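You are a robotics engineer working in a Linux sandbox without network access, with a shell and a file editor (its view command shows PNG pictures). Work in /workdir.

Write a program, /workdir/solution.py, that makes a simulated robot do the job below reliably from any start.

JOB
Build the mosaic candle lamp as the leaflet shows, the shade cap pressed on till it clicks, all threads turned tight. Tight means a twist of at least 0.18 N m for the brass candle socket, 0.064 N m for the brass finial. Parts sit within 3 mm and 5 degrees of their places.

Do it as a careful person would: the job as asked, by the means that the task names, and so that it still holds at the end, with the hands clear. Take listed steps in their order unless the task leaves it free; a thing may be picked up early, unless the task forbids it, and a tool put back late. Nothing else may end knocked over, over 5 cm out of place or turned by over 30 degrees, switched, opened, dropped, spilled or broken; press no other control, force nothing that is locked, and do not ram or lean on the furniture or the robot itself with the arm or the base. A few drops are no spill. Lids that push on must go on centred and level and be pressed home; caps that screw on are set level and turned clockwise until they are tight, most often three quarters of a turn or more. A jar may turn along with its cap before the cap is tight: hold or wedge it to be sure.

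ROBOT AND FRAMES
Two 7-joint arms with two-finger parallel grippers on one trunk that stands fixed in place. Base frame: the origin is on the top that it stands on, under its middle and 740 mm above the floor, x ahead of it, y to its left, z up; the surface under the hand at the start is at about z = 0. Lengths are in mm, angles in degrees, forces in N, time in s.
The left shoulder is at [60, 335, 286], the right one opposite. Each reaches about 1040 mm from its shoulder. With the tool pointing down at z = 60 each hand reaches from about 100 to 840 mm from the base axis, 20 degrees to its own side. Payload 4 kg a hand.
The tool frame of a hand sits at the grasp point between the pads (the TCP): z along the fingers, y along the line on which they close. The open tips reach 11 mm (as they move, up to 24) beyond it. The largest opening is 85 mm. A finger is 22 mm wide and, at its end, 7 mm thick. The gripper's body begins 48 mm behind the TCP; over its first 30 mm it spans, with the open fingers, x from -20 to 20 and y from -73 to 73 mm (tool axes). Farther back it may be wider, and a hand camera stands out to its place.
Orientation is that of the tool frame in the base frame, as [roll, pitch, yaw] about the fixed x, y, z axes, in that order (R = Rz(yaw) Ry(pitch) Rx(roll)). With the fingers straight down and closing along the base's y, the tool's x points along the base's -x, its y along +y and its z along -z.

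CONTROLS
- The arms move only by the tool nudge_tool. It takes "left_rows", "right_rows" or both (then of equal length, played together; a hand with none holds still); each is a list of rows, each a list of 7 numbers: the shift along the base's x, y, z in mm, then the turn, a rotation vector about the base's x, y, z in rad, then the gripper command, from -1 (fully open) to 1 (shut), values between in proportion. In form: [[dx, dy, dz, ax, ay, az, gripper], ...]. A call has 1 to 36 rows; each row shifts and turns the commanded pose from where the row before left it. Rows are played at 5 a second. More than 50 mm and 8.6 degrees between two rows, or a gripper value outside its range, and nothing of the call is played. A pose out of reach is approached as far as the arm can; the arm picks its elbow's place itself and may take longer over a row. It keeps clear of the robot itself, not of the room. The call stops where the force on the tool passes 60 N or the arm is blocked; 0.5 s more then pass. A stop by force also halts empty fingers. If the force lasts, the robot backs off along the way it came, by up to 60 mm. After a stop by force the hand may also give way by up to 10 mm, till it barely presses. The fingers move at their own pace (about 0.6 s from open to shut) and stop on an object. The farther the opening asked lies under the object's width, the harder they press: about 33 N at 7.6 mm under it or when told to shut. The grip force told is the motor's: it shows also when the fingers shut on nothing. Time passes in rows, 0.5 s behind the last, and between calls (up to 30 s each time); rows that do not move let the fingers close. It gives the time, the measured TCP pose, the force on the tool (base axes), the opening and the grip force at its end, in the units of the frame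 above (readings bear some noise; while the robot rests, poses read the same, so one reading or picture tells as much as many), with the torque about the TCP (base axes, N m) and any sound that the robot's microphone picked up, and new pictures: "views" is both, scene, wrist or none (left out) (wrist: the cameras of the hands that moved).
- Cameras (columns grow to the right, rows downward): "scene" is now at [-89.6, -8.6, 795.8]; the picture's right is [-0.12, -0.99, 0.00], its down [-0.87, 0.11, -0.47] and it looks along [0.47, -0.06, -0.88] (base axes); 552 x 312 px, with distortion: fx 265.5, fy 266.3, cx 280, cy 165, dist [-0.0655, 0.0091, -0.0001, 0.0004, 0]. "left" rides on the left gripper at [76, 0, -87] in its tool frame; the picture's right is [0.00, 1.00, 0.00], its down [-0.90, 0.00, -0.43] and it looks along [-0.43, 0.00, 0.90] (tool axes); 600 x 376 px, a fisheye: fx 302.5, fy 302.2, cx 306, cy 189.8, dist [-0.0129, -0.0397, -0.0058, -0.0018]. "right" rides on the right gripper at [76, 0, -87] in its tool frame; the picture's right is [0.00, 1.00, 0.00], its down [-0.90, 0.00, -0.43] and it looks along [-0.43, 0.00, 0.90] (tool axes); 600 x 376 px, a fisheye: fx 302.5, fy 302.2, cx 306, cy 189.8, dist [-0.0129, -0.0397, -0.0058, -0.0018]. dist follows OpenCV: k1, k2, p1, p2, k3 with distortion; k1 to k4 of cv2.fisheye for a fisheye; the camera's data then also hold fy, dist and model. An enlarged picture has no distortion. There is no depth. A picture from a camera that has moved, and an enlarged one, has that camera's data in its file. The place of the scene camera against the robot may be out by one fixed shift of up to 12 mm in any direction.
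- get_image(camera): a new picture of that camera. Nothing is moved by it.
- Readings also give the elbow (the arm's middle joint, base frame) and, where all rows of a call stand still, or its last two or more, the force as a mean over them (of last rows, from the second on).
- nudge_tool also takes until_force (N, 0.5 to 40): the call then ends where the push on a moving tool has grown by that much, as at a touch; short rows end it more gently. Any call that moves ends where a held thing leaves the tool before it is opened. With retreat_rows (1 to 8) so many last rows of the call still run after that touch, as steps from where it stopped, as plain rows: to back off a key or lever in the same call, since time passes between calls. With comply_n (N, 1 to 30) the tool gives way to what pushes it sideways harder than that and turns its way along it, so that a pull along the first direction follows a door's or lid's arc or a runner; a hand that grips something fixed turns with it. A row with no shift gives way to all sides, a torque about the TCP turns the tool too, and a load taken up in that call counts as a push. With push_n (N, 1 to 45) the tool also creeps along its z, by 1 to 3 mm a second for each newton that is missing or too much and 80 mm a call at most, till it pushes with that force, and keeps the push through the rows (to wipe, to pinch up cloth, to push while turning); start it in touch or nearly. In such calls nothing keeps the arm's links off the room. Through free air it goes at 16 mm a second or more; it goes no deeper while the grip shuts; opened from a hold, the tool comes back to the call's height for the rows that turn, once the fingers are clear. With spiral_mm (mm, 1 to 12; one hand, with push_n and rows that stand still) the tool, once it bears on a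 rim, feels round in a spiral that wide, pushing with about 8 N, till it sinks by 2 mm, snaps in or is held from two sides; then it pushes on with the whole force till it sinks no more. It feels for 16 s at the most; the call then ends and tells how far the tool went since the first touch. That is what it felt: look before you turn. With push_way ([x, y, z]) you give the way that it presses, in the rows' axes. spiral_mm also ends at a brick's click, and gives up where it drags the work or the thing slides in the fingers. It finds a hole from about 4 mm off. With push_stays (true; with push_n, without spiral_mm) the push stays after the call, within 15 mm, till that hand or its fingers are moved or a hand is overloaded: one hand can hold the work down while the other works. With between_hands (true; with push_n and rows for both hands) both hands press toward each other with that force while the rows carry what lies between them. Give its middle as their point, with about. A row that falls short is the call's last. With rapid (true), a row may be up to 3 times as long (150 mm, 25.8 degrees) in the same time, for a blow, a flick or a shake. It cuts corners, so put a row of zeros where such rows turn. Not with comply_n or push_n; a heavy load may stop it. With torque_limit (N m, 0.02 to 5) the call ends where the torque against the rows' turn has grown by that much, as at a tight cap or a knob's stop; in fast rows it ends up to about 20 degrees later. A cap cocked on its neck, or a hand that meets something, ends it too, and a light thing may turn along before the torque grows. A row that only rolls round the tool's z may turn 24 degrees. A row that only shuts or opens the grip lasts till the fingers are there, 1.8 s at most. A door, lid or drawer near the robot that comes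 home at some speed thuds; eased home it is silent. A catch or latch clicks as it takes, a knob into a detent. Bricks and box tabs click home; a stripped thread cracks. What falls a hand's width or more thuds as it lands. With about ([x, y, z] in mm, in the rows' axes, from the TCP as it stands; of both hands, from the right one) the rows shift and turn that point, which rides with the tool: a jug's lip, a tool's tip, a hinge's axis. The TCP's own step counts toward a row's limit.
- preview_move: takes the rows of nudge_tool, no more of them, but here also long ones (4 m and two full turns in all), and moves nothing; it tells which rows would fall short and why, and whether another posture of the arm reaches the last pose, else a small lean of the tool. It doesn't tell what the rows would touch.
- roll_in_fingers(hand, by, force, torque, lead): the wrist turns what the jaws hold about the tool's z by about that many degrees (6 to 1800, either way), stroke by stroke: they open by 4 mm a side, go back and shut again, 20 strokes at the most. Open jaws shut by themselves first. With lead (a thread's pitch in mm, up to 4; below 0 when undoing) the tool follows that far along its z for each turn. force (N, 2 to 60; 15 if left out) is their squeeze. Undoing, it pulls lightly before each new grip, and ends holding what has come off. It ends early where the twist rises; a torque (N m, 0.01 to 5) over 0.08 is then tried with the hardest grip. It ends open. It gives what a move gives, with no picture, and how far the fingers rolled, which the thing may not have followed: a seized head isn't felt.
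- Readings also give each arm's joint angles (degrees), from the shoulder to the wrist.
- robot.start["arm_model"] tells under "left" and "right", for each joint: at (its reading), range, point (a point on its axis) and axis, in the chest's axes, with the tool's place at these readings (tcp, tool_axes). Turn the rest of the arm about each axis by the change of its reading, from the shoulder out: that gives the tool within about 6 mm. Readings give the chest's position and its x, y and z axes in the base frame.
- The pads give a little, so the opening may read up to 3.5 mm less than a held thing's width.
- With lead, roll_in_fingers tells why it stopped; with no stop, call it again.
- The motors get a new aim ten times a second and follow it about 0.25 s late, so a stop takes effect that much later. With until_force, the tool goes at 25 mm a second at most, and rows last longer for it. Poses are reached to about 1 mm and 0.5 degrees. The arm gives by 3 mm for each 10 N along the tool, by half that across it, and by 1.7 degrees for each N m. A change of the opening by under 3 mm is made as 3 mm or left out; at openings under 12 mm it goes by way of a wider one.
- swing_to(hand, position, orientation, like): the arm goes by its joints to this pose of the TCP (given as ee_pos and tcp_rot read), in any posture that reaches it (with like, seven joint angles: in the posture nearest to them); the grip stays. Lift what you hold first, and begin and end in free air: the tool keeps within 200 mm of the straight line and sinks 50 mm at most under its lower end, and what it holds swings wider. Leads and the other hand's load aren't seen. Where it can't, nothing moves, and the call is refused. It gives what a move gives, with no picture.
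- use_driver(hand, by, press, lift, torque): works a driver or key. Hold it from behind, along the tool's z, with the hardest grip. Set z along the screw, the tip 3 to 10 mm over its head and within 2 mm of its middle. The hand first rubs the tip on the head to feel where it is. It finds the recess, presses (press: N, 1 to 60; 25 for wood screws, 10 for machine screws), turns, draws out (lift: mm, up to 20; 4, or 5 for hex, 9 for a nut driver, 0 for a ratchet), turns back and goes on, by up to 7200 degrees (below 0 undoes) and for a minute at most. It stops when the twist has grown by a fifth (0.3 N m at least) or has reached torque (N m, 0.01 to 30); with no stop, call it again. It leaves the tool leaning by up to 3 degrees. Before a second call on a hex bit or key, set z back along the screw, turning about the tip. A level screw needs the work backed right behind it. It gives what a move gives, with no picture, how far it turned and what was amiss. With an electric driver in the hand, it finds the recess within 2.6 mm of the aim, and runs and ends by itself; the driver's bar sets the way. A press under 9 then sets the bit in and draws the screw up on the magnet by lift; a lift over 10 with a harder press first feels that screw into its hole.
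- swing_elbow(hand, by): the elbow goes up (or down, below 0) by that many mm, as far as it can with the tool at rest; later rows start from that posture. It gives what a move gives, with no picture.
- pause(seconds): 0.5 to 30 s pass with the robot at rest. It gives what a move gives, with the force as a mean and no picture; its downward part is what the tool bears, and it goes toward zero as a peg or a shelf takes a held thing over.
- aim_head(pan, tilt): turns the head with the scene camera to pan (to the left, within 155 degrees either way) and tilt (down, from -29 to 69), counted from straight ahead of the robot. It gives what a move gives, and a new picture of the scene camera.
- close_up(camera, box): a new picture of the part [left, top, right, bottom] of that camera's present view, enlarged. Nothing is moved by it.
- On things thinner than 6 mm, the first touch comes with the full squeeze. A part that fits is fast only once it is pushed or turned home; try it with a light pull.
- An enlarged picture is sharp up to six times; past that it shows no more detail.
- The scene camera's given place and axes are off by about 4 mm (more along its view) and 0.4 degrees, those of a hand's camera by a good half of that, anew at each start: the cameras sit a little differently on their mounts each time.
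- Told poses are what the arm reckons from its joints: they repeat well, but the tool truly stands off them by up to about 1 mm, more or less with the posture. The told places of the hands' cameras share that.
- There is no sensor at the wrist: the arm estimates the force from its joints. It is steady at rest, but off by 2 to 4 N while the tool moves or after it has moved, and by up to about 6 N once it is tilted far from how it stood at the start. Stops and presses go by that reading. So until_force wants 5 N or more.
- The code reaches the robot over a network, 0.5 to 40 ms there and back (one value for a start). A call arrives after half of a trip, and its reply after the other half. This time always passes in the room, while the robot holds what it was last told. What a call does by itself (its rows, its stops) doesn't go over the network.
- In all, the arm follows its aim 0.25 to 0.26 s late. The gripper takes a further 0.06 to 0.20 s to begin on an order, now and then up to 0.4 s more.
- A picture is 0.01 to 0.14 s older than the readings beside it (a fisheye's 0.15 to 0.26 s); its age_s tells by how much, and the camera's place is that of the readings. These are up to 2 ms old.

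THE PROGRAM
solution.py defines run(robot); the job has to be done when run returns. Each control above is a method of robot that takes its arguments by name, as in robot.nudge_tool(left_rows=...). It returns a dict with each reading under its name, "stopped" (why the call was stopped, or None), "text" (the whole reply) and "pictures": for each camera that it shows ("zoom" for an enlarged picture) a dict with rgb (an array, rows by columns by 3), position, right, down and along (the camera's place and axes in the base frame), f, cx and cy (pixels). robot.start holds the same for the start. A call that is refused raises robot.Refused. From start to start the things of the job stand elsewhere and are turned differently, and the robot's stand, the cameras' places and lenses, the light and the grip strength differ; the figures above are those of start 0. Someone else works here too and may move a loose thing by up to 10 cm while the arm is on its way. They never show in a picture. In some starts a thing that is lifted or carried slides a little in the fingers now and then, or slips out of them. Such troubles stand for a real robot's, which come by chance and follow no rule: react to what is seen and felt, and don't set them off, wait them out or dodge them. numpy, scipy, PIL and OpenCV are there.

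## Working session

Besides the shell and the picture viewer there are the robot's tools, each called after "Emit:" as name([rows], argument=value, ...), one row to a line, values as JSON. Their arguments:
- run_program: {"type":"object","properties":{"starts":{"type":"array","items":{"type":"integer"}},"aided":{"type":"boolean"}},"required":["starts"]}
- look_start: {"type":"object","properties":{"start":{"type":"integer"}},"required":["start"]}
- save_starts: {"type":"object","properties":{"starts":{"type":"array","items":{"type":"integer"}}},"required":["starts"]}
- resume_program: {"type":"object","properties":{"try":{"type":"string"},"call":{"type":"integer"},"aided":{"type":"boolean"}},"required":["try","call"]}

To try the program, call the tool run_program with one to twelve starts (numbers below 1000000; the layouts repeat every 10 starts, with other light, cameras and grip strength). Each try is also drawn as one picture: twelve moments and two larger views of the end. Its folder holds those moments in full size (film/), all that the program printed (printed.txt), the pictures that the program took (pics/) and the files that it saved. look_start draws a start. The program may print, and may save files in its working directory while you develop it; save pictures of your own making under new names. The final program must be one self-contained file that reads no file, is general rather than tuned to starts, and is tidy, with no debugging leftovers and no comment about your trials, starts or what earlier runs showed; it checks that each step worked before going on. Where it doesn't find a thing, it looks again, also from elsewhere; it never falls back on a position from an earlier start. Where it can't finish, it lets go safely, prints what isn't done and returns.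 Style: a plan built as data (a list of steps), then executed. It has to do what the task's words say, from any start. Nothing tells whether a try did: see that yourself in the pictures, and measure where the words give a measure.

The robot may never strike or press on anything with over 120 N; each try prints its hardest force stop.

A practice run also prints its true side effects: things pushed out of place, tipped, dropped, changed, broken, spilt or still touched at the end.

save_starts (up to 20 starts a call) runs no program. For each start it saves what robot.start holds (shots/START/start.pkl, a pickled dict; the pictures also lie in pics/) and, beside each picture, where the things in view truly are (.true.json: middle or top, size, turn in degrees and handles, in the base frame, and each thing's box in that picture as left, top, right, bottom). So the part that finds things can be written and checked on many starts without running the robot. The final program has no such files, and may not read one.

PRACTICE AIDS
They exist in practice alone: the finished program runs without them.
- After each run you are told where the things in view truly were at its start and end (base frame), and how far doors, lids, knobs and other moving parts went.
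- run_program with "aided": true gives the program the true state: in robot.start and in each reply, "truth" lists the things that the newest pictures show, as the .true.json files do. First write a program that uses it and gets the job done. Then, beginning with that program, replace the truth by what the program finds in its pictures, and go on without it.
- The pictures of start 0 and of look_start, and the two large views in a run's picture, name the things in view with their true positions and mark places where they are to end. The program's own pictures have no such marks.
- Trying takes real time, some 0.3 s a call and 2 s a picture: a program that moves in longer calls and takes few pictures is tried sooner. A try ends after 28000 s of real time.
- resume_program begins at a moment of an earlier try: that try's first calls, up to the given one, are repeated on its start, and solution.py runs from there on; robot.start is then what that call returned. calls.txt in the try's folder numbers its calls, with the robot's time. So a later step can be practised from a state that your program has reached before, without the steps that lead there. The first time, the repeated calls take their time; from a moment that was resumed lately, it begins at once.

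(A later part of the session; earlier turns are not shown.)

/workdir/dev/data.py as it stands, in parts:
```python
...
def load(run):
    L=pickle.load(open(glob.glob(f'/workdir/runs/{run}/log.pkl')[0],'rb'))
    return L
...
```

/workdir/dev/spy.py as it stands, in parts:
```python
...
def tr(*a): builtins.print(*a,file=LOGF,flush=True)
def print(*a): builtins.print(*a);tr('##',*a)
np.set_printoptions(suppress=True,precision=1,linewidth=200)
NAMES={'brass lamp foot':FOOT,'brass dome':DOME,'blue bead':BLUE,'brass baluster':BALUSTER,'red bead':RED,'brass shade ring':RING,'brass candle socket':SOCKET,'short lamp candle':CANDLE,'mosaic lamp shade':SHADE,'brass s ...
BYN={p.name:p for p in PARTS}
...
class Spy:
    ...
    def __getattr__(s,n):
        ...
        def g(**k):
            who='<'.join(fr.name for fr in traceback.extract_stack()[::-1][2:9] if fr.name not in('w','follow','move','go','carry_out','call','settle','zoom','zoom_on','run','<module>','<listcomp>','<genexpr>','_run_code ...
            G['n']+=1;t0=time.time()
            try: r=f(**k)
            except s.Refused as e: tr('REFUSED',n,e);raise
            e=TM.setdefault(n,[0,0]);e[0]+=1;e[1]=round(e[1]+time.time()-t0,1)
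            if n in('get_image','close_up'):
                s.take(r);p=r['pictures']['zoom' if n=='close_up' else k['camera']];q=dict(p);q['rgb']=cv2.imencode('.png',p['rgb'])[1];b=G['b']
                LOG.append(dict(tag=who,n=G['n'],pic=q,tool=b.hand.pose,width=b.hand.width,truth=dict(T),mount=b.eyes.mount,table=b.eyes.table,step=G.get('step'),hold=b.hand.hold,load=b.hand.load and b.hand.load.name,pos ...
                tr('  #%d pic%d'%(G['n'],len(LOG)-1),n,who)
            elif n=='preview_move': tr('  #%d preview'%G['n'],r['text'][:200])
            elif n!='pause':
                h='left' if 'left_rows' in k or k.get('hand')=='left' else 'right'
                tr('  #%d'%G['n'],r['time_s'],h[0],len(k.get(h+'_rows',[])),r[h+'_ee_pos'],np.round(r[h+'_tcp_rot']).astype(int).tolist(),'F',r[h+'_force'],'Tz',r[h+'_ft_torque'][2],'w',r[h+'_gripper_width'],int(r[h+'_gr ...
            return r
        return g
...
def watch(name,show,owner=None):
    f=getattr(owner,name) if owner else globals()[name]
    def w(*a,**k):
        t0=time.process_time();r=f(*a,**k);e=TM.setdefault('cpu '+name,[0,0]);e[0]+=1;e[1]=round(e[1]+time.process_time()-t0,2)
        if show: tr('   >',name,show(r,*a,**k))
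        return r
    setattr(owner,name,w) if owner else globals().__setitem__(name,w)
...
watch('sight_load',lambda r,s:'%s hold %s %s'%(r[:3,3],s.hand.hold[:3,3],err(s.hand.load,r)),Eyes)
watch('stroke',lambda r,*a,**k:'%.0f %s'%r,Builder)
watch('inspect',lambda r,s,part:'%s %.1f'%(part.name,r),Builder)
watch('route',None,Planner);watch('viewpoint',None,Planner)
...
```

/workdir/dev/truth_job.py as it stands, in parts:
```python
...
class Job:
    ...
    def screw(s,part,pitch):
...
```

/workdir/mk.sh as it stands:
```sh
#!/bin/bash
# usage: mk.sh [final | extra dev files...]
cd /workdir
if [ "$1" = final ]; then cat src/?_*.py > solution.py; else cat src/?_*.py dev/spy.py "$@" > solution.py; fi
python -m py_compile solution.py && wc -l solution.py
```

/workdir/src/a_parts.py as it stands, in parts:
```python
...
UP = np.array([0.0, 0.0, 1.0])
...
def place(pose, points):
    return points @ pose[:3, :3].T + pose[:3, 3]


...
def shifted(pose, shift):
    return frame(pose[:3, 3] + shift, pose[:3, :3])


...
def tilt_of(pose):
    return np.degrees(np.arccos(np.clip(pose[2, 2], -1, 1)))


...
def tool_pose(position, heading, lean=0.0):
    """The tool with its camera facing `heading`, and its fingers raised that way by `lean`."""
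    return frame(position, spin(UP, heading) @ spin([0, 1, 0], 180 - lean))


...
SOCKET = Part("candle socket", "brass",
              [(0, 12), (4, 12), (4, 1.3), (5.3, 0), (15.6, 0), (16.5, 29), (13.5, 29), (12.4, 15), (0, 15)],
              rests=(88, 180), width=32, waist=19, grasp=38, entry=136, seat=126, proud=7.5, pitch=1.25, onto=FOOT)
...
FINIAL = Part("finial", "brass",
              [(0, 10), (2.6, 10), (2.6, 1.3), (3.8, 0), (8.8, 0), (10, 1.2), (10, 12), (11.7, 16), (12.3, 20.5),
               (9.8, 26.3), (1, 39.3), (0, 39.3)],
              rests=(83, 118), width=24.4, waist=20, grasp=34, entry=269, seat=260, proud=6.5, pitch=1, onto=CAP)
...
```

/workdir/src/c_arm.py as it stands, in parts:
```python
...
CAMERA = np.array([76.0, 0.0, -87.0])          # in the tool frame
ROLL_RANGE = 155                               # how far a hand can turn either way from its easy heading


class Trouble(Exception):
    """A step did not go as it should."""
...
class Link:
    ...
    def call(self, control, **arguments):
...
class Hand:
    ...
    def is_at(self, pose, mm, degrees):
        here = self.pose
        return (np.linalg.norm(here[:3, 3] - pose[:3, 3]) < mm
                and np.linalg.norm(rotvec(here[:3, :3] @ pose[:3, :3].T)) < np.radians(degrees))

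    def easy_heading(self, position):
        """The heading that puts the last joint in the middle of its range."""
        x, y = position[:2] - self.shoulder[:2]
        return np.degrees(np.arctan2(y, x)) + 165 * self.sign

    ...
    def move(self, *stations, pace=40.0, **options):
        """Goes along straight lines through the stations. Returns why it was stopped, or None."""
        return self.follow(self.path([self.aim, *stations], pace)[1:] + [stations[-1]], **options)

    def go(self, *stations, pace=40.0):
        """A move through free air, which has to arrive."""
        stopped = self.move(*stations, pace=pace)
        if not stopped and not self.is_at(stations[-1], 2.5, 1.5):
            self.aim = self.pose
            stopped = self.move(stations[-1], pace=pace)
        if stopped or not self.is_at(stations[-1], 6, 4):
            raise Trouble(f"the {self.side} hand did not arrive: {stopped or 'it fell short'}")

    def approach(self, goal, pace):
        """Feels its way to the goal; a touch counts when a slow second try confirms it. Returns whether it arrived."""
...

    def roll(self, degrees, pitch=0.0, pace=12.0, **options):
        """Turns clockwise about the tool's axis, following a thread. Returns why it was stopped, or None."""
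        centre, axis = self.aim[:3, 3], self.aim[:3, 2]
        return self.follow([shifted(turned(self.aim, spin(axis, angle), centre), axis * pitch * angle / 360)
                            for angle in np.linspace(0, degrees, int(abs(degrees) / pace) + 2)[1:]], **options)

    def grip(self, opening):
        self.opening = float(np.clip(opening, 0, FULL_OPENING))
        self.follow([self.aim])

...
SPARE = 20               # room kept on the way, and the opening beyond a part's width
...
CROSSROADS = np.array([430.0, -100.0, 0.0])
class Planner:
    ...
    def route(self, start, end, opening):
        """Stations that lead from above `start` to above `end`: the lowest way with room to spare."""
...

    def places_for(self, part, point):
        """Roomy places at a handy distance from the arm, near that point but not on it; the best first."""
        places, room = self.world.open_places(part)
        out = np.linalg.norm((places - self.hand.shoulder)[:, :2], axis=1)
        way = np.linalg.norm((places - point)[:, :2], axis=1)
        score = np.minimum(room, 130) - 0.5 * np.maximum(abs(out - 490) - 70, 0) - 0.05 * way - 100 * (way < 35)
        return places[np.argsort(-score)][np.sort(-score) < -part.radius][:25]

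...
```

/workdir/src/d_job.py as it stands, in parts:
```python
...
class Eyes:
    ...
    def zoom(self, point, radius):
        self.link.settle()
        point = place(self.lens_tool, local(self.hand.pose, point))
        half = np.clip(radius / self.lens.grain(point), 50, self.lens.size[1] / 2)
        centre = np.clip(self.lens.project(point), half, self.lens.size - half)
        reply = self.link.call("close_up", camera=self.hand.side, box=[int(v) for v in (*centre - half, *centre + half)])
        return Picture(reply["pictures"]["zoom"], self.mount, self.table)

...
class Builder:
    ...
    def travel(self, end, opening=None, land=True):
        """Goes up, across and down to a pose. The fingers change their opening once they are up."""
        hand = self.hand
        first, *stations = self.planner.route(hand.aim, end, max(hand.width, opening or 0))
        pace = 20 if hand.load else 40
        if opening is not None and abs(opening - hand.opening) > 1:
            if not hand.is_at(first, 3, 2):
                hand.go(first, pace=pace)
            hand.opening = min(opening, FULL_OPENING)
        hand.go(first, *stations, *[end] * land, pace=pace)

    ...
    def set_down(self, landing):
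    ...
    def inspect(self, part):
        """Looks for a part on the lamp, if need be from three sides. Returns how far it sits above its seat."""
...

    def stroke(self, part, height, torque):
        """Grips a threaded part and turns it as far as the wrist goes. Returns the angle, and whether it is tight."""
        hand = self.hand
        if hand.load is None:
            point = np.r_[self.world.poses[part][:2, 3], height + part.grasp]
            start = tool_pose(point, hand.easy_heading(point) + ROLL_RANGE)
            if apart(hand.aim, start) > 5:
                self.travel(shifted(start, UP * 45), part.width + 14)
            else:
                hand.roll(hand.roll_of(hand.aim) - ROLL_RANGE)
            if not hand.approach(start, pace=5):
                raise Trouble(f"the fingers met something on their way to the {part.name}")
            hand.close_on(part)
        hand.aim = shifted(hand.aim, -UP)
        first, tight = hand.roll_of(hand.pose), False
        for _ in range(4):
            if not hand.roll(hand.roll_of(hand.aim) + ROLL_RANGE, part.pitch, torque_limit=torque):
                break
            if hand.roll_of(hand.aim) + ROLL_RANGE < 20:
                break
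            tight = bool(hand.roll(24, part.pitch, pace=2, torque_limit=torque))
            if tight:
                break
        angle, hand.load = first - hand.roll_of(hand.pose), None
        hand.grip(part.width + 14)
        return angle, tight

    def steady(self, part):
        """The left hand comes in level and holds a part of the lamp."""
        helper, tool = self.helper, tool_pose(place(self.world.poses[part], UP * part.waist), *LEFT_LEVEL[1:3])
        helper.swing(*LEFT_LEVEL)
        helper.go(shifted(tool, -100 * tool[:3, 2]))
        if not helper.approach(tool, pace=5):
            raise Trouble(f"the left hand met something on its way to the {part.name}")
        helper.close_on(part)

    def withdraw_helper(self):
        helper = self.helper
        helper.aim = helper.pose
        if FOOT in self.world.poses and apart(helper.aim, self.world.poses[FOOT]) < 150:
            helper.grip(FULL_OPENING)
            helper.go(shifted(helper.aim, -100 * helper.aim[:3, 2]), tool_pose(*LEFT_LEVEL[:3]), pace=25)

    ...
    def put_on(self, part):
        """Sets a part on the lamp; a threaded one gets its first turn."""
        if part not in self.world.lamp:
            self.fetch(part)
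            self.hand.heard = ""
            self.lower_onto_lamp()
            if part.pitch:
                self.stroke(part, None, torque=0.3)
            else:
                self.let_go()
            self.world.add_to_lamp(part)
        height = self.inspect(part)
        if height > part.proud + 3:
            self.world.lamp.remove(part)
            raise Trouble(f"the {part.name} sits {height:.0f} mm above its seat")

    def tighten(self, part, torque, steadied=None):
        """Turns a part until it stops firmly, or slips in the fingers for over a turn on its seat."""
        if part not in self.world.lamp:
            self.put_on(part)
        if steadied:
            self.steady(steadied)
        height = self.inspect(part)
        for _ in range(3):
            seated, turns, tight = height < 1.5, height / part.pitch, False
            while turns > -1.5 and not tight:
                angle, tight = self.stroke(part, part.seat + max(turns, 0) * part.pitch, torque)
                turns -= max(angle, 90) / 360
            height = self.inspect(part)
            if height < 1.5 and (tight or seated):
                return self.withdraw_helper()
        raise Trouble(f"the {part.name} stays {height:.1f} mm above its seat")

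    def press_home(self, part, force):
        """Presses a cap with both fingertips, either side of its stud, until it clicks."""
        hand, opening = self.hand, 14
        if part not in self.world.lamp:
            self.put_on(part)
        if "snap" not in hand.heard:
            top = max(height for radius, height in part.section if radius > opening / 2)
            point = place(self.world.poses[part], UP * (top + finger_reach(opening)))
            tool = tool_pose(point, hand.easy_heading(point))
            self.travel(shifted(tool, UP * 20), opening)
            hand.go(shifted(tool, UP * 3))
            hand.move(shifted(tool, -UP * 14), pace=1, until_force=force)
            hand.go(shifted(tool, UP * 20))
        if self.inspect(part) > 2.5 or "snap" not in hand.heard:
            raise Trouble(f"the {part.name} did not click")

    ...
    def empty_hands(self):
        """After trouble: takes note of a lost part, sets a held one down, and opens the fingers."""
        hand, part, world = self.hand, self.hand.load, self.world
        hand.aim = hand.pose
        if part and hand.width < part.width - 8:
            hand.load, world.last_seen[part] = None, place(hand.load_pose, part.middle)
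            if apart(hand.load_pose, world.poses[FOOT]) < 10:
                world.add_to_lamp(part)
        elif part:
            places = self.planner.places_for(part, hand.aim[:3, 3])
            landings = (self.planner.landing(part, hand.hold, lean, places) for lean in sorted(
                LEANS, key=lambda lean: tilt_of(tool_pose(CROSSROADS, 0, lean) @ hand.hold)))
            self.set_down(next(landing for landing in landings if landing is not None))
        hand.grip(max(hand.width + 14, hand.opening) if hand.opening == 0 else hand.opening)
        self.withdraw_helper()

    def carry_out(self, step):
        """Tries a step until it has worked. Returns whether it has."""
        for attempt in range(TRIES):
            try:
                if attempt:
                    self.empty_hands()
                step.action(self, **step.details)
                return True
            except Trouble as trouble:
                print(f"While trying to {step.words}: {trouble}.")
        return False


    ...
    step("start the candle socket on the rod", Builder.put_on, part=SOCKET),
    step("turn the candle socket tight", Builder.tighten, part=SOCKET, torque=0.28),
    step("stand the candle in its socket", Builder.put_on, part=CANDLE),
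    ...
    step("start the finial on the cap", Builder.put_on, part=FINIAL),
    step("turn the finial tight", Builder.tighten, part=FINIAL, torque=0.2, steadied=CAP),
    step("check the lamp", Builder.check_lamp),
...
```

```bash
cd /workdir && for r in 009 012 014 015 016; do echo == $r; tail -n 32 runs/${r}_start0/printed.txt | cut -c1-330; done
```

```text
== 009
dict_keys(['stopped', 'text', 'time_s', 'left_ee_pos', 'left_tcp_rot', 'left_force', 'left_ft_torque', 'left_gripper_width', 'left_grip_force', 'left_joint angles', 'left_elbow', 'right_ee_pos', 'right_tcp_rot', 'right_force', 'right_ft_torque', 'right_gripper_width', 'right_grip_force', 'right_joint angles', 'right_elbow', "rig
grip t 135.4 right [443.3, -139.7, 165.9] [-179.7, 0.0, 0.1] F [-1.7, -0.1, 0.7] T [-0.02, -0.28, 0.05] w 41.5 0.0 q [8, 28, -26, 102, 14, 54, -40]  
go t 136.4 right [443.4, -139.6, 171.4] [-179.7, 0.0, 0.1] F [-1.7, -0.3, 0.3] T [0.08, -0.34, -0.04] w 41.5 0.1 q [8, 27, -26, 101, 14, 55, -40]  
grip t 137.7 right [443.4, -139.9, 171.4] [-179.9, 0.0, 0.0] F [-2.1, 0.3, 0.5] T [0.0, -0.37, 0.06] w 31.6 32.7 q [8, 27, -26, 101, 14, 55, -40]  
roll t 189.6 right [441.7, -139.6, 169.5] [-180.0, 0.3, 179.8] F [-1.7, 0.2, 0.5] T [0.07, -0.22, 0.21] w 47.5 0.1 q [64, 33, 57, 104, -32, 60, -175]  ['fingers rolled: 720.0', 'strokes: 5']
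{'stopped': None, 'time_s': 189.6, 'left_ee_pos': [449.9, 200.2, 200.4], 'left_tcp_rot': [54.3, 90.0, -35.7], 'left_force': [0.9, 4.8, 1.3], 'left_mean force': [1.04, 4.74, 1.31], 'left_ft_torque': [0.39, 0.29, -0.17], 'left_gripper_width': 85.2, 'left_grip_force': 0.1, 'left_joint angles': [-24.4, 58.3, 0.8, 108.7, -65.9, 96.0,
[{'name': 'brass lamp foot', 'centre': [443.0, -140.0, 68.0], 'size': [116.0, 116.0, 136.0], 'yaw': 146.0, 'tilt': 0, 'foot_top_z': [0.0, 136.0]}, {'name': 'brass dome', 'centre': [443.0, -139.0, 30.0], 'size': [52.0, 49.0, 24.0], 'yaw': 106.0, 'tilt': 0, 'foot_top_z': [18.0, 42.0]}, {'name': 'blue bead', 'centre': [443.0, -139.
roll t 250.1 right [442.8, -139.6, 166.3] [-179.6, -0.1, 179.7] F [-1.1, 0.5, 0.9] T [-0.07, -0.13, 0.2] w 47.5 0.0 q [65, 34, 59, 104, -33, 61, -174]  ['fingers rolled: 720.0', 'strokes: 5']
[{'name': 'brass lamp foot', 'centre': [443.0, -140.0, 68.0], 'size': [116.0, 116.0, 136.0], 'yaw': 146.0, 'tilt': 0, 'foot_top_z': [0.0, 136.0]}, {'name': 'brass dome', 'centre': [443.0, -139.0, 30.0], 'size': [52.0, 49.0, 24.0], 'yaw': 106.0, 'tilt': 0, 'foot_top_z': [18.0, 42.0]}, {'name': 'blue bead', 'centre': [443.0, -139.
roll t 310.7 right [442.9, -139.7, 163.4] [179.6, -0.3, 179.5] F [-1.1, 0.1, 0.4] T [0.08, -0.09, 0.1] w 47.5 0.0 q [64, 34, 57, 104, -33, 61, -174]  ['fingers rolled: 720.0', 'strokes: 5']
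[{'name': 'brass lamp foot', 'centre': [443.0, -140.0, 68.0], 'size': [116.0, 116.0, 136.0], 'yaw': 146.0, 'tilt': 0, 'foot_top_z': [0.0, 136.0]}, {'name': 'brass dome', 'centre': [443.0, -139.0, 30.0], 'size': [52.0, 49.0, 24.0], 'yaw': 106.0, 'tilt': 0, 'foot_top_z': [18.0, 42.0]}, {'name': 'blue bead', 'centre': [443.0, -139.
roll t 332.2 right [443.2, -139.7, 163.2] [-179.9, 0.5, -12.9] F [-2.4, 0.7, -0.4] T [-0.13, -0.2, 0.0] w 47.5 0.1 q [34, 26, 12, 103, -7, 53, -32] the twist at the wrist rose to the torque asked for ['fingers rolled: 2.0', 'strokes: 2']
[{'name': 'brass lamp foot', 'centre': [443.0, -140.0, 68.0], 'size': [116.0, 116.0, 136.0], 'yaw': 146.0, 'tilt': 0, 'foot_top_z': [0.0, 136.0]}, {'name': 'brass dome', 'centre': [443.0, -139.0, 30.0], 'size': [52.0, 49.0, 24.0], 'yaw': 106.0, 'tilt': 0, 'foot_top_z': [18.0, 42.0]}, {'name': 'blue bead', 'centre': [443.0, -139.
roll t 343.9 right [443.3, -139.7, 163.3] [-179.9, 0.5, -14.3] F [-1.5, -0.8, 0.7] T [0.19, -0.13, 0.06] w 47.5 0.0 q [34, 26, 12, 103, -7, 53, -34] the twist at the wrist rose to the torque asked for ['fingers rolled: 1.0', 'strokes: 2']
[{'name': 'brass lamp foot', 'centre': [443.0, -140.0, 68.0], 'size': [116.0, 116.0, 136.0], 'yaw': 146.0, 'tilt': 0, 'foot_top_z': [0.0, 136.0]}, {'name': 'brass dome', 'centre': [443.0, -139.0, 30.0], 'size': [52.0, 49.0, 24.0], 'yaw': 106.0, 'tilt': 0, 'foot_top_z': [18.0, 42.0]}, {'name': 'blue bead', 'centre': [443.0, -139.
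== 012
[('p foot', 146.0, [0.0, 136.0], 0), ('e ring', 167.0, [122.0, 137.0], 0), (' shade', 144.0, [126.0, 244.0], 0), ('de cap', -114.0, [233.0, 269.0], 0), ('finial', -56.0, [266.0, 305.0], 0)]
roll t 467.5 right [442.4, -140.2, 300.2] [179.8, 0.6, -0.1] F [-0.7, 1.8, 0.3] T [-0.17, -0.07, 0.2] w 36.0 0.1 q [26, 17, 0, 87, 0, 76, -26]  ['fingers rolled: 360.0', 'strokes: 4']
[('p foot', 146.0, [0.0, 136.0], 0), ('e ring', 167.0, [122.0, 137.0], 0), (' shade', 122.0, [126.0, 244.0], 0), ('de cap', -136.0, [233.0, 269.0], 0), ('finial', -57.0, [265.0, 304.0], 0)]
roll t 499.8 right [442.6, -139.6, 299.5] [179.8, 1.0, -0.5] F [-1.3, 1.7, 1.2] T [-0.15, -0.01, 0.01] w 36.0 0.1 q [24, 18, -2, 86, 0, 77, -27]  ['fingers rolled: 360.0', 'strokes: 4']
[('p foot', 146.0, [0.0, 136.0], 0), ('e ring', 167.0, [122.0, 137.0], 0), (' shade', 110.0, [126.0, 244.0], 0), ('de cap', -148.0, [233.0, 269.0], 0), ('finial', -57.0, [264.0, 303.0], 0)]
roll t 532.1 right [442.9, -139.5, 299.1] [-179.8, 1.3, -0.7] F [-1.6, 0.3, -0.1] T [0.05, -0.36, -0.02] w 36.0 0.1 q [23, 18, -4, 86, 0, 77, -27]  ['fingers rolled: 360.0', 'strokes: 4']
[('p foot', 146.0, [0.0, 136.0], 0), ('e ring', 167.0, [122.0, 137.0], 0), (' shade', 99.0, [126.0, 244.0], 0), ('de cap', -159.0, [233.0, 269.0], 0), ('finial', -58.0, [263.0, 302.0], 0)]
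roll t 564.4 right [442.8, -139.5, 298.5] [-179.7, 1.4, -0.8] F [-1.5, -1.3, 1.1] T [0.28, -0.21, 0.01] w 36.4 0.0 q [22, 18, -5, 86, 1, 77, -28]  ['fingers rolled: 360.0', 'strokes: 4']
[('p foot', 146.0, [0.0, 136.0], 0), ('e ring', 167.0, [122.0, 137.0], 0), (' shade', 85.0, [126.0, 244.0], 0), ('de cap', -173.0, [233.0, 269.0], 0), ('finial', -57.0, [262.0, 301.0], 0)]
roll t 596.3 right [443.2, -140.6, 298.7] [-179.7, 1.9, -0.9] F [-2.4, 0.1, 0.1] T [0.01, -0.29, 0.03] w 36.4 0.1 q [22, 18, -5, 86, 1, 77, -28]  ['fingers rolled: 360.0', 'strokes: 4']
[('p foot', 146.0, [0.0, 136.0], 0), ('e ring', 167.0, [122.0, 137.0], 0), (' shade', 70.0, [126.0, 244.0], 0), ('de cap', 172.0, [233.0, 269.0], 0), ('finial', -57.0, [261.0, 300.0], 0)]
roll t 628.5 right [444.3, -141.4, 298.8] [-179.7, 1.9, -0.9] F [-1.3, 1.4, -0.6] T [0.0, 0.06, 0.0] w 37.2 0.0 q [21, 18, -6, 86, 1, 77, -28]  ['fingers rolled: 360.0', 'strokes: 4']
[('p foot', 146.0, [0.0, 136.0], 0), ('e ring', 167.0, [122.0, 137.0], 0), (' shade', 56.0, [126.0, 244.0], 0), ('de cap', 158.0, [233.0, 269.0], 0), ('finial', -57.0, [260.0, 299.0], 0)]
roll t 661.0 right [444.2, -140.1, 299.3] [-179.0, 2.5, -1.2] F [0.1, 0.3, 1.4] T [-0.04, -0.02, -0.17] w 37.6 0.1 q [21, 19, -6, 86, 0, 78, -27]  ['fingers rolled: 360.0', 'strokes: 4']
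[('p foot', 146.0, [0.0, 136.0], 0), ('e ring', 167.0, [122.0, 137.0], 0), (' shade', 124.0, [126.0, 244.0], 0), ('de cap', -134.0, [233.0, 269.0], 0), ('finial', -57.0, [260.0, 299.0], 0)]
roll t 692.9 right [446.1, -141.9, 300.5] [-178.8, 2.4, -1.5] F [-1.8, 0.4, 1.1] T [0.03, -0.11, 0.08] w 37.6 0.0 q [20, 19, -5, 85, 0, 78, -27]  ['fingers rolled: 360.0', 'strokes: 4']
[('p foot', 146.0, [0.0, 136.0], 0), ('e ring', 167.0, [122.0, 137.0], 0), (' shade', 125.0, [126.0, 244.0], 0), ('de cap', -133.0, [233.0, 269.0], 0), ('finial', -57.0, [260.0, 299.0], 0)]
roll t 725.1 right [447.7, -141.9, 302.2] [-178.3, 2.9, -1.4] F [-1.6, 1.7, 1.6] T [-0.38, -0.18, 0.0] w 37.6 0.0 q [20, 19, -5, 85, -1, 78, -26]  ['fingers rolled: 360.0', 'strokes: 4']
[('p foot', 146.0, [0.0, 136.0], 0), ('e ring', 167.0, [122.0, 137.0], 0), (' shade', 126.0, [126.0, 244.0], 0), ('de cap', -132.0, [233.0, 269.0], 0), ('finial', -57.0, [260.0, 299.0], 0)]
== 014
14 -44.9 0.07 0.073 -0.46 24.4 None None [(' shade', 57.0, [126.0, 244.0], 0), ('de cap', 158.0, [233.0, 269.0], 0), ('finial', -102.0, [260.0, 299.0], 0)]
15 -48.1 0.07 0.06 -0.53 24.4 None None 
16 -51.2 0.04 0.04 -0.53 24.4 None None 
17 -54.1 0.06 0.037 -0.48 24.4 None None [(' shade', 57.0, [126.0, 244.0], 0), ('de cap', 159.0, [233.0, 269.0], 0), ('finial', -111.0, [260.0, 299.0], 0)]
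18 -57.2 0.0 -0.007 -0.41 24.4 None None 
19 -59.9 -0.12 -0.127 -0.28 24.4 None None 
20 -63.2 -0.01 -0.05 -0.28 24.4 None None [(' shade', 57.0, [126.0, 244.0], 0), ('de cap', 159.0, [233.0, 269.0], 0), ('finial', -120.0, [260.0, 299.0], 0)]
21 -66.0 0.09 0.08 -0.39 24.4 None None 
22 -69.1 0.02 0.003 -0.13 24.4 None None 
23 -72.1 0.1 0.09 -0.29 24.4 None None [(' shade', 57.0, [125.0, 245.0], 0), ('de cap', 159.0, [233.0, 269.0], 0), ('finial', -129.0, [260.0, 299.0], 1)]
24 -75.1 0.18 0.177 -0.27 24.4 None None 
25 -78.1 0.12 0.133 -0.31 24.4 None None 
26 -81.0 0.15 0.153 -0.31 24.4 None None [(' shade', 57.0, [125.0, 245.0], 0), ('de cap', 159.0, [233.0, 269.0], 1), ('finial', -138.0, [260.0, 299.0], 1)]
27 -84.0 0.12 0.11 -0.36 24.4 None None 
28 -87.0 0.15 0.147 -0.35 24.4 None None 
29 -89.7 0.27 0.247 -0.54 24.4 None None [(' shade', 56.0, [126.0, 244.0], 0), ('de cap', 158.0, [233.0, 269.0], 0), ('finial', -144.0, [260.0, 299.0], 0)]
30 -92.5 0.26 0.167 -0.63 24.8 None None 
31 -95.7 0.26 0.213 -0.6 24.8 None None 
32 -98.7 0.23 0.173 -0.54 24.8 None None [(' shade', 56.0, [126.0, 244.0], 0), ('de cap', 158.0, [233.0, 269.0], 0), ('finial', -144.0, [260.0, 299.0], 0)]
33 -101.9 0.19 0.073 -0.48 24.8 None None 
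34 -104.7 0.13 0.047 -0.46 24.8 None None 
35 -107.8 0.23 0.207 -0.51 24.4 None None [(' shade', 57.0, [126.0, 244.0], 0), ('de cap', 158.0, [233.0, 269.0], 0), ('finial', -144.0, [260.0, 299.0], 0)]
36 -110.6 0.33 0.283 -0.47 24.4 None None 
37 -113.5 0.35 0.18 -0.64 24.4 None None 
38 -116.6 0.38 0.343 -0.65 24.8 None None [(' shade', 56.0, [126.0, 244.0], 0), ('de cap', 158.0, [233.0, 269.0], 0), ('finial', -144.0, [260.0, 299.0], 0)]
39 -119.4 0.32 0.227 -0.45 24.8 None None 
40 -122.7 0.18 0.087 -0.4 24.8 None None 
41 -125.5 0.03 0.007 -0.52 24.8 None None [(' shade', 57.0, [126.0, 244.0], 0), ('de cap', 158.0, [233.0, 269.0], 0), ('finial', -144.0, [260.0, 299.0], 0)]
42 -128.8 0.23 0.143 -0.49 24.8 None None 
43 -131.8 0.33 0.217 -0.61 24.4 None None 
44 -134.7 0.25 0.153 -0.64 24.4 None None [(' shade', 56.0, [126.0, 244.0], 0), ('de cap', 158.0, [233.0, 269.0], 0), ('finial', -144.0, [260.0, 299.0], 0)]
 t 816.2 right [443.3, -139.3, 296.2] [-179.9, 0.3, -134.7] F [1.0, 0.5, 1.4] T [-0.14, 0.0, 0.25] w 24.4 33.0 q [39, 17, 18, 89, -5, 75, -156]  
== 015
grip t 638.6 right [443.1, -139.1, 297.1] [-179.5, 0.0, -0.1] F [-1.8, 0.5, -0.4] T [0.3, -0.26, 0.02] w 34.4 0.0 q [22, 17, -6, 88, 1, 75, -28]  
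 t 640.1 right [443.4, -139.7, 297.1] [-179.9, 0.3, 68.8] F [-1.2, 1.2, 0.9] T [-0.14, -0.19, 0.02] w 34.4 0.2 q [-12, 28, -59, 86, 24, 80, 20]  
roll 15 0.07 t 654.0 right [442.4, -140.7, 296.6] [-179.9, 0.2, -5.8] F [-0.8, 0.4, 1.5] T [-0.11, -0.01, 0.03] w 37.2 0.1 q [0, 21, -38, 87, 13, 76, -44] the twist at the wrist rose to the torque asked for ['fingers rolled: 70.0', 'strokes: 3']
[('de cap', 158.0, [233.0, 269.0], 0), ('finial', -133.0, [260.0, 299.0], 0)]
roll 15 0.07 t 665.4 right [442.4, -140.8, 296.6] [-180.0, 0.2, -8.5] F [-2.5, 0.4, 0.3] T [-0.08, -0.4, 0.07] w 37.6 0.1 q [1, 21, -36, 87, 12, 76, -47] the twist at the wrist rose to the torque asked for ['fingers rolled: 2.0', 'strokes: 2']
[('de cap', 158.0, [233.0, 269.0], 0), ('finial', -137.0, [260.0, 299.0], 0)]
roll 15 0.12 t 677.1 right [442.3, -140.7, 296.3] [179.9, 0.3, -18.1] F [-0.7, 0.2, 1.2] T [0.11, -0.04, 0.21] w 37.2 0.1 q [2, 21, -34, 87, 11, 76, -55] the twist at the wrist rose to the torque asked for ['fingers rolled: 2.0', 'strokes: 2']
[('de cap', 158.0, [233.0, 269.0], 0), ('finial', -142.0, [260.0, 299.0], 0)]
roll 15 0.12 t 688.7 right [442.4, -140.8, 296.2] [179.8, 0.3, -24.8] F [-1.0, 0.5, 2.4] T [0.07, -0.17, 0.04] w 36.4 0.0 q [4, 20, -31, 87, 10, 76, -61] the twist at the wrist rose to the torque asked for ['fingers rolled: 2.0', 'strokes: 2']
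[('de cap', 158.0, [233.0, 269.0], 0), ('finial', -143.0, [260.0, 299.0], 0)]
roll 15 0.2 t 700.7 right [442.7, -140.9, 295.7] [179.9, 0.4, -32.5] F [-2.1, 0.6, 2.8] T [-0.1, -0.23, 0.1] w 37.2 0.0 q [5, 20, -29, 87, 9, 76, -68] the twist at the wrist rose to the torque asked for ['fingers rolled: 2.0', 'strokes: 2']
[('de cap', 158.0, [233.0, 269.0], 0), ('finial', -142.0, [260.0, 299.0], 0)]
roll 30 0.3 t 713.1 right [443.0, -141.0, 295.0] [179.9, 0.4, -52.6] F [-1.8, 1.6, 0.3] T [-0.07, -0.2, 0.09] w 37.2 0.1 q [9, 19, -24, 88, 8, 75, -86] the twist at the wrist rose to the torque asked for ['fingers rolled: 18.0', 'strokes: 2']
[('de cap', 159.0, [233.0, 269.0], 0), ('finial', -142.0, [260.0, 299.0], 0)]
roll 60 0.6 t 733.0 right [442.7, -139.8, 294.5] [179.9, 0.5, -82.2] F [-1.9, 1.2, 0.5] T [-0.17, -0.24, 0.12] w 37.2 0.1 q [22, 17, -5, 88, 1, 74, -110]  ['fingers rolled: 150.0', 'strokes: 2']
[('de cap', 159.0, [233.0, 269.0], 0), ('finial', -144.0, [260.0, 299.0], 0)]
roll 60 2 t 750.6 right [442.3, -139.8, 294.0] [179.8, 0.2, -111.9] F [-2.0, 1.7, 0.1] T [-0.25, -0.3, 0.15] w 36.0 0.0 q [30, 17, 5, 89, -2, 74, -136]  ['fingers rolled: 150.0', 'strokes: 2']
[('de cap', 159.0, [233.0, 269.0], 0), ('finial', -144.0, [260.0, 299.0], 0)]
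== 016
[('p foot', 146.0, [443.0, -140.0, 68.0]), ('e ring', 167.0, [443.0, -140.0, 129.0]), ('socket', -90.0, [443.0, -140.0, 140.0])]
go t 346.7 right [443.4, -140.1, 163.0] [180.0, 0.3, 59.8] F [-0.8, 2.4, 1.3] T [-0.12, 0.06, 0.06] w 47.5 0.0 q [21, 26, -7, 102, 4, 52, 30]  
roll 60 0.3 t 360.5 right [442.3, -140.1, 163.8] [180.0, -0.2, 43.4] F [-0.8, 0.1, 0.0] T [0.2, -0.04, 0.14] w 48.8 0.1 q [24, 25, -3, 103, 2, 52, 16] the twist at the wrist rose to the torque asked for ['fingers rolled: 1.0', 'strokes: 2']
[('p foot', 146.0, [443.0, -140.0, 68.0]), ('e ring', 167.0, [443.0, -140.0, 129.0]), ('socket', -92.0, [443.0, -140.0, 140.0])]
roll 60 2 t 366.2 right [442.2, -140.3, 164.8] [-179.8, -0.1, 3.4] F [-2.1, 1.1, -0.3] T [-0.13, -0.14, -0.05] w 47.2 0.0 q [30, 25, 5, 103, -3, 52, -20]  ['fingers rolled: 40.0', 'strokes: 1']
[('p foot', 139.0, [442.0, -140.0, 68.0]), ('e ring', 161.0, [442.0, -140.0, 129.0]), ('socket', -106.0, [442.0, -140.0, 140.0])]
roll 60 2 t 372.0 right [442.3, -139.9, 164.8] [-179.7, 0.0, -36.5] F [-1.3, 1.1, -0.5] T [-0.16, -0.11, 0.18] w 47.5 0.1 q [37, 25, 14, 103, -8, 52, -55]  ['fingers rolled: 40.0', 'strokes: 1']
[('p foot', 136.0, [443.0, -140.0, 68.0]), ('e ring', 157.0, [442.0, -140.0, 129.0]), ('socket', -110.0, [443.0, -140.0, 140.0])]
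go t 373.8 right [442.7, -140.4, 162.9] [179.9, -0.1, 0.0] F [-1.4, -0.4, 0.0] T [0.25, -0.15, 0.08] w 47.5 0.1 q [30, 25, 5, 103, -3, 52, -24]  
go t 375.5 left [442.6, 39.3, 175.2] [-179.9, 49.8, 90.4] F [-0.5, 3.1, -0.3] T [-0.23, 0.03, 0.05] w 16.8 0.0 q [10, 32, 4, 117, -73, 54, -40]  
go t 377.2 left [442.7, -69.4, 55.9] [179.9, 49.9, 89.8] F [-0.4, 3.2, 0.8] T [-0.12, 0.16, 0.13] w 16.8 0.1 q [20, 50, -4, 112, -97, 43, -22]  
go t 378.1 left [443.4, -80.7, 41.8] [-180.0, 50.4, 89.8] F [-1.6, 2.8, 0.1] T [-0.18, 0.05, 0.12] w 16.8 0.0 q [22, 53, -3, 111, -100, 43, -20]  
go t 380.1 left [443.9, -79.8, 34.3] [-180.0, 49.9, 89.8] F [2.1, 3.4, 3.3] T [0.13, 0.37, -0.36] w 16.8 0.3 q [22, 54, -3, 111, -100, 43, -19] stopped in row 7 (left hand): the force on the tool changed by as much as was asked; the commanded pose now lies on the row's line, as far along as the tool got 
push t 381.5 left [444.2, -79.7, 33.8] [-179.8, 50.6, 90.1] F [-1.2, 8.2, 16.3] T [-0.16, 0.55, -0.41] w 17.6 1.7 q [22, 54, -3, 111, -100, 44, -18]  
[('p foot', 136.0, [443.0, -140.0, 68.0]), ('e ring', 157.0, [442.0, -140.0, 129.0]), ('socket', -110.0, [443.0, -140.0, 140.0])]
roll 60 0.3 t 395.0 right [443.0, -140.4, 163.6] [179.9, -0.3, -7.7] F [-0.5, 0.3, 0.6] T [-0.04, -0.03, 0.03] w 47.5 0.1 q [31, 25, 7, 103, -3, 52, -31] the twist at the wrist rose to the torque asked for ['fingers rolled: 2.0', 'strokes: 2']
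[('p foot', 136.0, [442.0, -140.0, 68.0]), ('e ring', 157.0, [442.0, -141.0, 129.0]), ('socket', -111.0, [442.0, -140.0, 140.0])]
roll 60 0.4 t 410.0 right [442.7, -140.9, 163.9] [-179.9, -0.5, -46.9] F [-2.0, 1.2, 0.6] T [-0.15, -0.17, -0.07] w 47.5 0.1 q [36, 25, 14, 103, -7, 52, -66]  ['fingers rolled: 40.0', 'strokes: 2']
[('p foot', 136.0, [442.0, -140.0, 68.0]), ('e ring', 157.0, [442.0, -141.0, 129.0]), ('socket', -111.0, [442.0, -140.0, 140.0])]
roll 60 2 t 415.8 right [443.1, -140.9, 163.9] [180.0, -0.2, -86.9] F [-2.7, -0.4, 1.4] T [0.1, -0.25, 0.16] w 48.4 0.0 q [43, 26, 24, 103, -13, 53, -101]  ['fingers rolled: 40.0', 'strokes: 1']
[('p foot', 136.0, [442.0, -140.0, 68.0]), ('e ring', 157.0, [442.0, -141.0, 129.0]), ('socket', -111.0, [442.0, -140.0, 140.0])]
roll 60 2 t 421.6 right [442.1, -140.2, 164.0] [-179.7, -0.2, -126.8] F [-1.1, 0.4, -0.3] T [-0.09, -0.31, 0.16] w 48.8 0.0 q [51, 28, 34, 104, -18, 54, -135]  ['fingers rolled: 40.0', 'strokes: 1']
[('p foot', 136.0, [442.0, -140.0, 68.0]), ('e ring', 157.0, [442.0, -141.0, 129.0]), ('socket', -111.0, [442.0, -140.0, 140.0])]
grip t 422.9 right [442.1, -140.2, 164.1] [-179.6, -0.3, -126.8] F [-0.9, -0.1, 0.1] T [-0.07, -0.27, -0.03] w 31.6 33.0 q [51, 28, 34, 104, -18, 54, -136]  
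0.6 31.6 None | 0.54 31.9 None | 0.53 31.9 None | 0.46 32.4 None | 0.4 32.4 None | 0.39 32.4 None | 0.27 32.9 None | 0.18 32.9 None | 0.26 32.4 None | 0.25 32.4 None | 0.3 32.4 None | 0.12 32.4 None | 0.06 31.9 None | 0.24 31.9 None | 0.41 31.6 None | 0.44 31.6 None | 0.58 31.9 None | 0.5 31.9 None | 0.5 32.4 None | 0.51 32.4 No
```

```bash
cd /workdir && python - <<'E'
import json,glob
for s in range(10):
    T={}
    for f in glob.glob(f'shots/{s}/pics/*.true.json'):
        d=json.load(open(f))
        for t in (d if isinstance(d,list) else d.get('things',d)):
            T[t['name']]=t
    l=T.get('leaflet');f=T.get('brass lamp foot')
    print(s,'foot',f and f['centre'][:2],'leaflet',l and (l['centre'],l.get('yaw')), [n for n in T if not any(k in n for k in ('brass','bead','lamp','leaflet'))])
E
grep -h "fit_leaflet" runs/022_start0/trace.txt; sed -n 501,508p runs/022_start0/trace.txt | cut -c1-260 | grep 342
```

```text
0 foot [443.0, -140.0] leaflet ([368.0, -370.0, 133.0], 132.0) []
1 foot [477.0, -158.0] leaflet ([421.0, -459.0, 133.0], 130.0) []
2 foot [338.0, -59.0] leaflet ([244.0, -235.0, 133.0], 130.0) []
3 foot [443.0, -73.0] leaflet ([395.0, -476.0, 133.0], 145.0) []
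4 foot [478.0, -119.0] leaflet ([409.0, -423.0, 133.0], 132.0) []
5 foot [389.0, -84.0] leaflet ([381.0, -406.0, 133.0], 124.0) []
6 foot [435.0, -113.0] leaflet ([375.0, -425.0, 133.0], 127.0) []
7 foot [433.0, -154.0] leaflet ([422.0, -479.0, 133.0], 130.0) []
8 foot [464.0, -200.0] leaflet ([359.0, -492.0, 133.0], 140.0) []
9 foot [415.0, -147.0] leaflet ([419.0, -483.0, 133.0], 126.0) []
   > fit_leaflet [ 358.3 -369.6    0. ] [368.0, -370.0, 133.0]
{'nudge_tool': [248, 897.9], 'swing_to': [3, 16.3], 'cpu route': [69, 0.48], 'pause': [66, 80.7], 'get_image': [14, 19.4], 'close_up': [119, 187.2], 'cpu recognise': [50, 52.33], 'cpu fit_leaflet': [1, 1.38], 'cpu calibrate': [1, 0.34], 'cpu viewpoint': [12, 1.01], 'cpu fit_near': [97, 24.76], 'cpu sight_load': [20, 3.8], 'cpu inspect': [18, 16.85], 'cpu stroke': [16, 0.65]} cpu 88.438269381
  #342 521.2 r 18 [435.3, -140.7, 283.3] [180, 0, 42] F [-4.7, -1.6, 24.8] Tz -0.05 w 14.4 1 q [17, 17, -13, 91, 4, 72, 12] press_home<carry  snap
```

View /workdir/runs/022_start0/film.png

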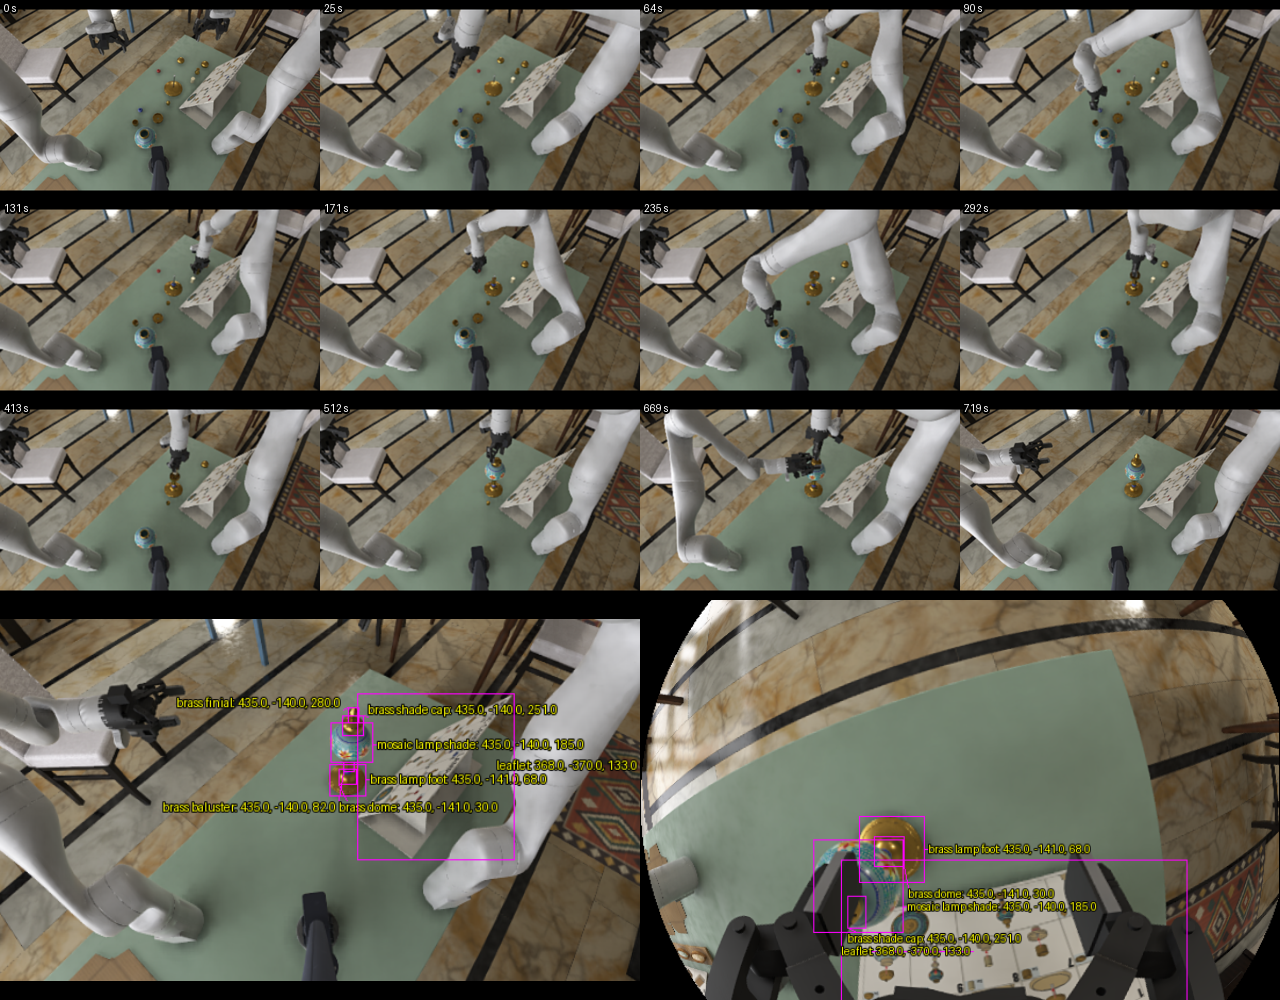

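```bash
cd /workdir && python - <<'E'
import re
p='src/c_arm.py';s=open(p).read()
a=s.index('    def roll(self, degrees');b=s.index('    def grip(self, opening)')
s=s[:a]+'''    def screw(self, degrees, pitch, torque):
        """Turns what lies between the fingers clockwise, and lets go. Returns whether it withstood the torque."""
        reply = self.link.call("roll_in_fingers", hand=self.side, by=float(degrees), torque=torque, lead=pitch)
        self.aim, self.opening, self.load = self.pose, self.width, None
        return "torque asked for" in (reply["stopped"] or "")

'''+s[b:]
s=s.replace('''ROLL_RANGE = 155                               # how far a hand can turn either way from its easy heading
''','')
s=s.replace('''        stopped = self.move(*stations, pace=pace)
        if not stopped and not self.is_at(stations[-1], 2.5, 1.5):
            self.aim = self.pose
            stopped = self.move(stations[-1], pace=pace)
''','''        stopped = self.move(*stations, pace=pace)
        self.aim = self.pose
        if not stopped and not self.is_at(stations[-1], 4, 1.5):
            stopped = self.move(stations[-1], pace=pace)
''')
open(p,'w').write(s)

p='src/d_job.py';s=open(p).read()
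a=s.index('    def stroke(self');b=s.index('    def steady(self')
s=s[:a]+'''    def surround(self, part):
        """Comes down with open fingers either side of a part of the lamp."""
        point = place(self.world.poses[part], UP * part.grasp)
        tool = tool_pose(point, self.hand.easy_heading(point) + 60)
        self.travel(shifted(tool, UP * 35), part.width + SPARE)
        if not self.hand.approach(tool, pace=5):
            raise Trouble(f"the fingers met something on their way to the {part.name}")

'''+s[b:]
a=s.index('    def tighten(self');b=s.index('    def press_home(self')
s=s[:a]+'''    def tighten(self, part, torque, steadied=None):
        """Turns a part until it withstands the torque twice on its seat, or the hardest grip keeps slipping there."""
        if part not in self.world.lamp:
            self.put_on(part)
        if steadied:
            self.steady(steadied)
        height, rounds_on_seat = self.inspect(part), 0
        for _ in range(8):
            self.surround(part)
            turns = np.clip(height / part.pitch + 1, 1.5, 3)
            tight = self.hand.screw(360 * turns, part.pitch, torque) and self.hand.screw(40, part.pitch, torque)
            height = self.inspect(part)
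            rounds_on_seat += height < 2.5
            if height < 2.5 and (tight or rounds_on_seat > 3):
                return self.withdraw_helper()
        raise Trouble(f"the {part.name} stays {height:.1f} mm above its seat")

'''+s[b:]
s=s.replace("self.stroke(part, None, torque=0.3)","self.hand.screw(360, part.pitch, torque=0.1)")
s=s.replace("part=SOCKET, torque=0.28","part=SOCKET, torque=0.26").replace("part=FINIAL, torque=0.2,","part=FINIAL, torque=0.12,")
s=s.replace('''        first, *stations = self.planner.route(hand.aim, end, max(hand.width, opening or 0))
''','''        if hand.is_at(end, 3, 1) and (opening is None or abs(opening - hand.opening) <= 1):
            return
        first, *stations = self.planner.route(hand.aim, end, max(hand.width, opening or 0))
''')
s=s.replace('''            places = self.planner.places_for(part, hand.aim[:3, 3])
            landings = (self.planner.landing(part, hand.hold, lean, places) for lean in sorted(
                LEANS, key=lambda lean: tilt_of(tool_pose(CROSSROADS, 0, lean) @ hand.hold)))
            self.set_down(next(landing for landing in landings if landing is not None))
''','''            self.set_down(self.planner.any_landing(world.last_seen[part]))
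''')
s=s.replace('''        reply = self.link.call("close_up", camera=self.hand.side, box=[int(v) for v in (*centre - half, *centre + half)])
''','''        box = [int(v) for v in (*centre - half, *centre + half)]
        reply = self.link.call("close_up", camera=self.hand.side, box=box)
''')
s=s.replace("            except Trouble as trouble:\n                print(f\"While","            except (Trouble, ValueError, LookupError, cv2.error) as trouble:\n                print(f\"While")
open(p,'w').write(s)

p='src/c_arm.py';s=open(p).read()
s=s.replace('''    def places_for(self, part, point):''','''    def any_landing(self, origin):
        """A tool pose that sets the load down as upright as may be: on a roomy place, or where it came from."""
        part, hold = self.hand.load, self.hand.hold
        places = [*self.places_for(part, self.hand.aim[:3, 3]), origin]
        for lean in sorted(LEANS, key=lambda lean: tilt_of(tool_pose(CROSSROADS, 0, lean) @ hold)):
            landing = self.landing(part, hold, lean, places)
            if landing is not None:
                return landing
        raise Trouble(f"there is no place to set the {part.name} down")

    def places_for(self, part, point):''')
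open(p,'w').write(s)

p='dev/spy.py';s=open(p).read()
s=s.replace("watch('stroke',lambda r,*a,**k:'%.0f %s'%r,Builder)\n","")
s=s.replace("r.get('heard') or '')\n","r.get('heard') or '',('ROLLED %s in %s: %s'%(r.get('fingers rolled'),r.get('strokes'),r['stopped'])) if n=='roll_in_fingers' else '')\n")
s=s.replace("def print(*a): builtins.print(*a);tr('##',*a)","def print(*a):\n    builtins.print(*a);tr('##',*a)\n    if sys.exc_info()[0] not in(None,Trouble): tr('## BUG',traceback.format_exc())")
open(p,'w').write(s)
E
grep -n "ROLL_RANGE\|roll_of" src/*.py; ./mk.sh; rm -rf runs/*/pics; df -h /workdir | tail -1
```

```text
src/c_arm.py:97:    def roll_of(self, pose):
src/c_arm.py:369:            if abs(across) < 8 and deep < tip - 3 and touching.min() > -2 and abs(self.hand.roll_of(tool)) < 150:
1550 solution.py
/dev/vda        252G  2.4G   79G   3% /
```

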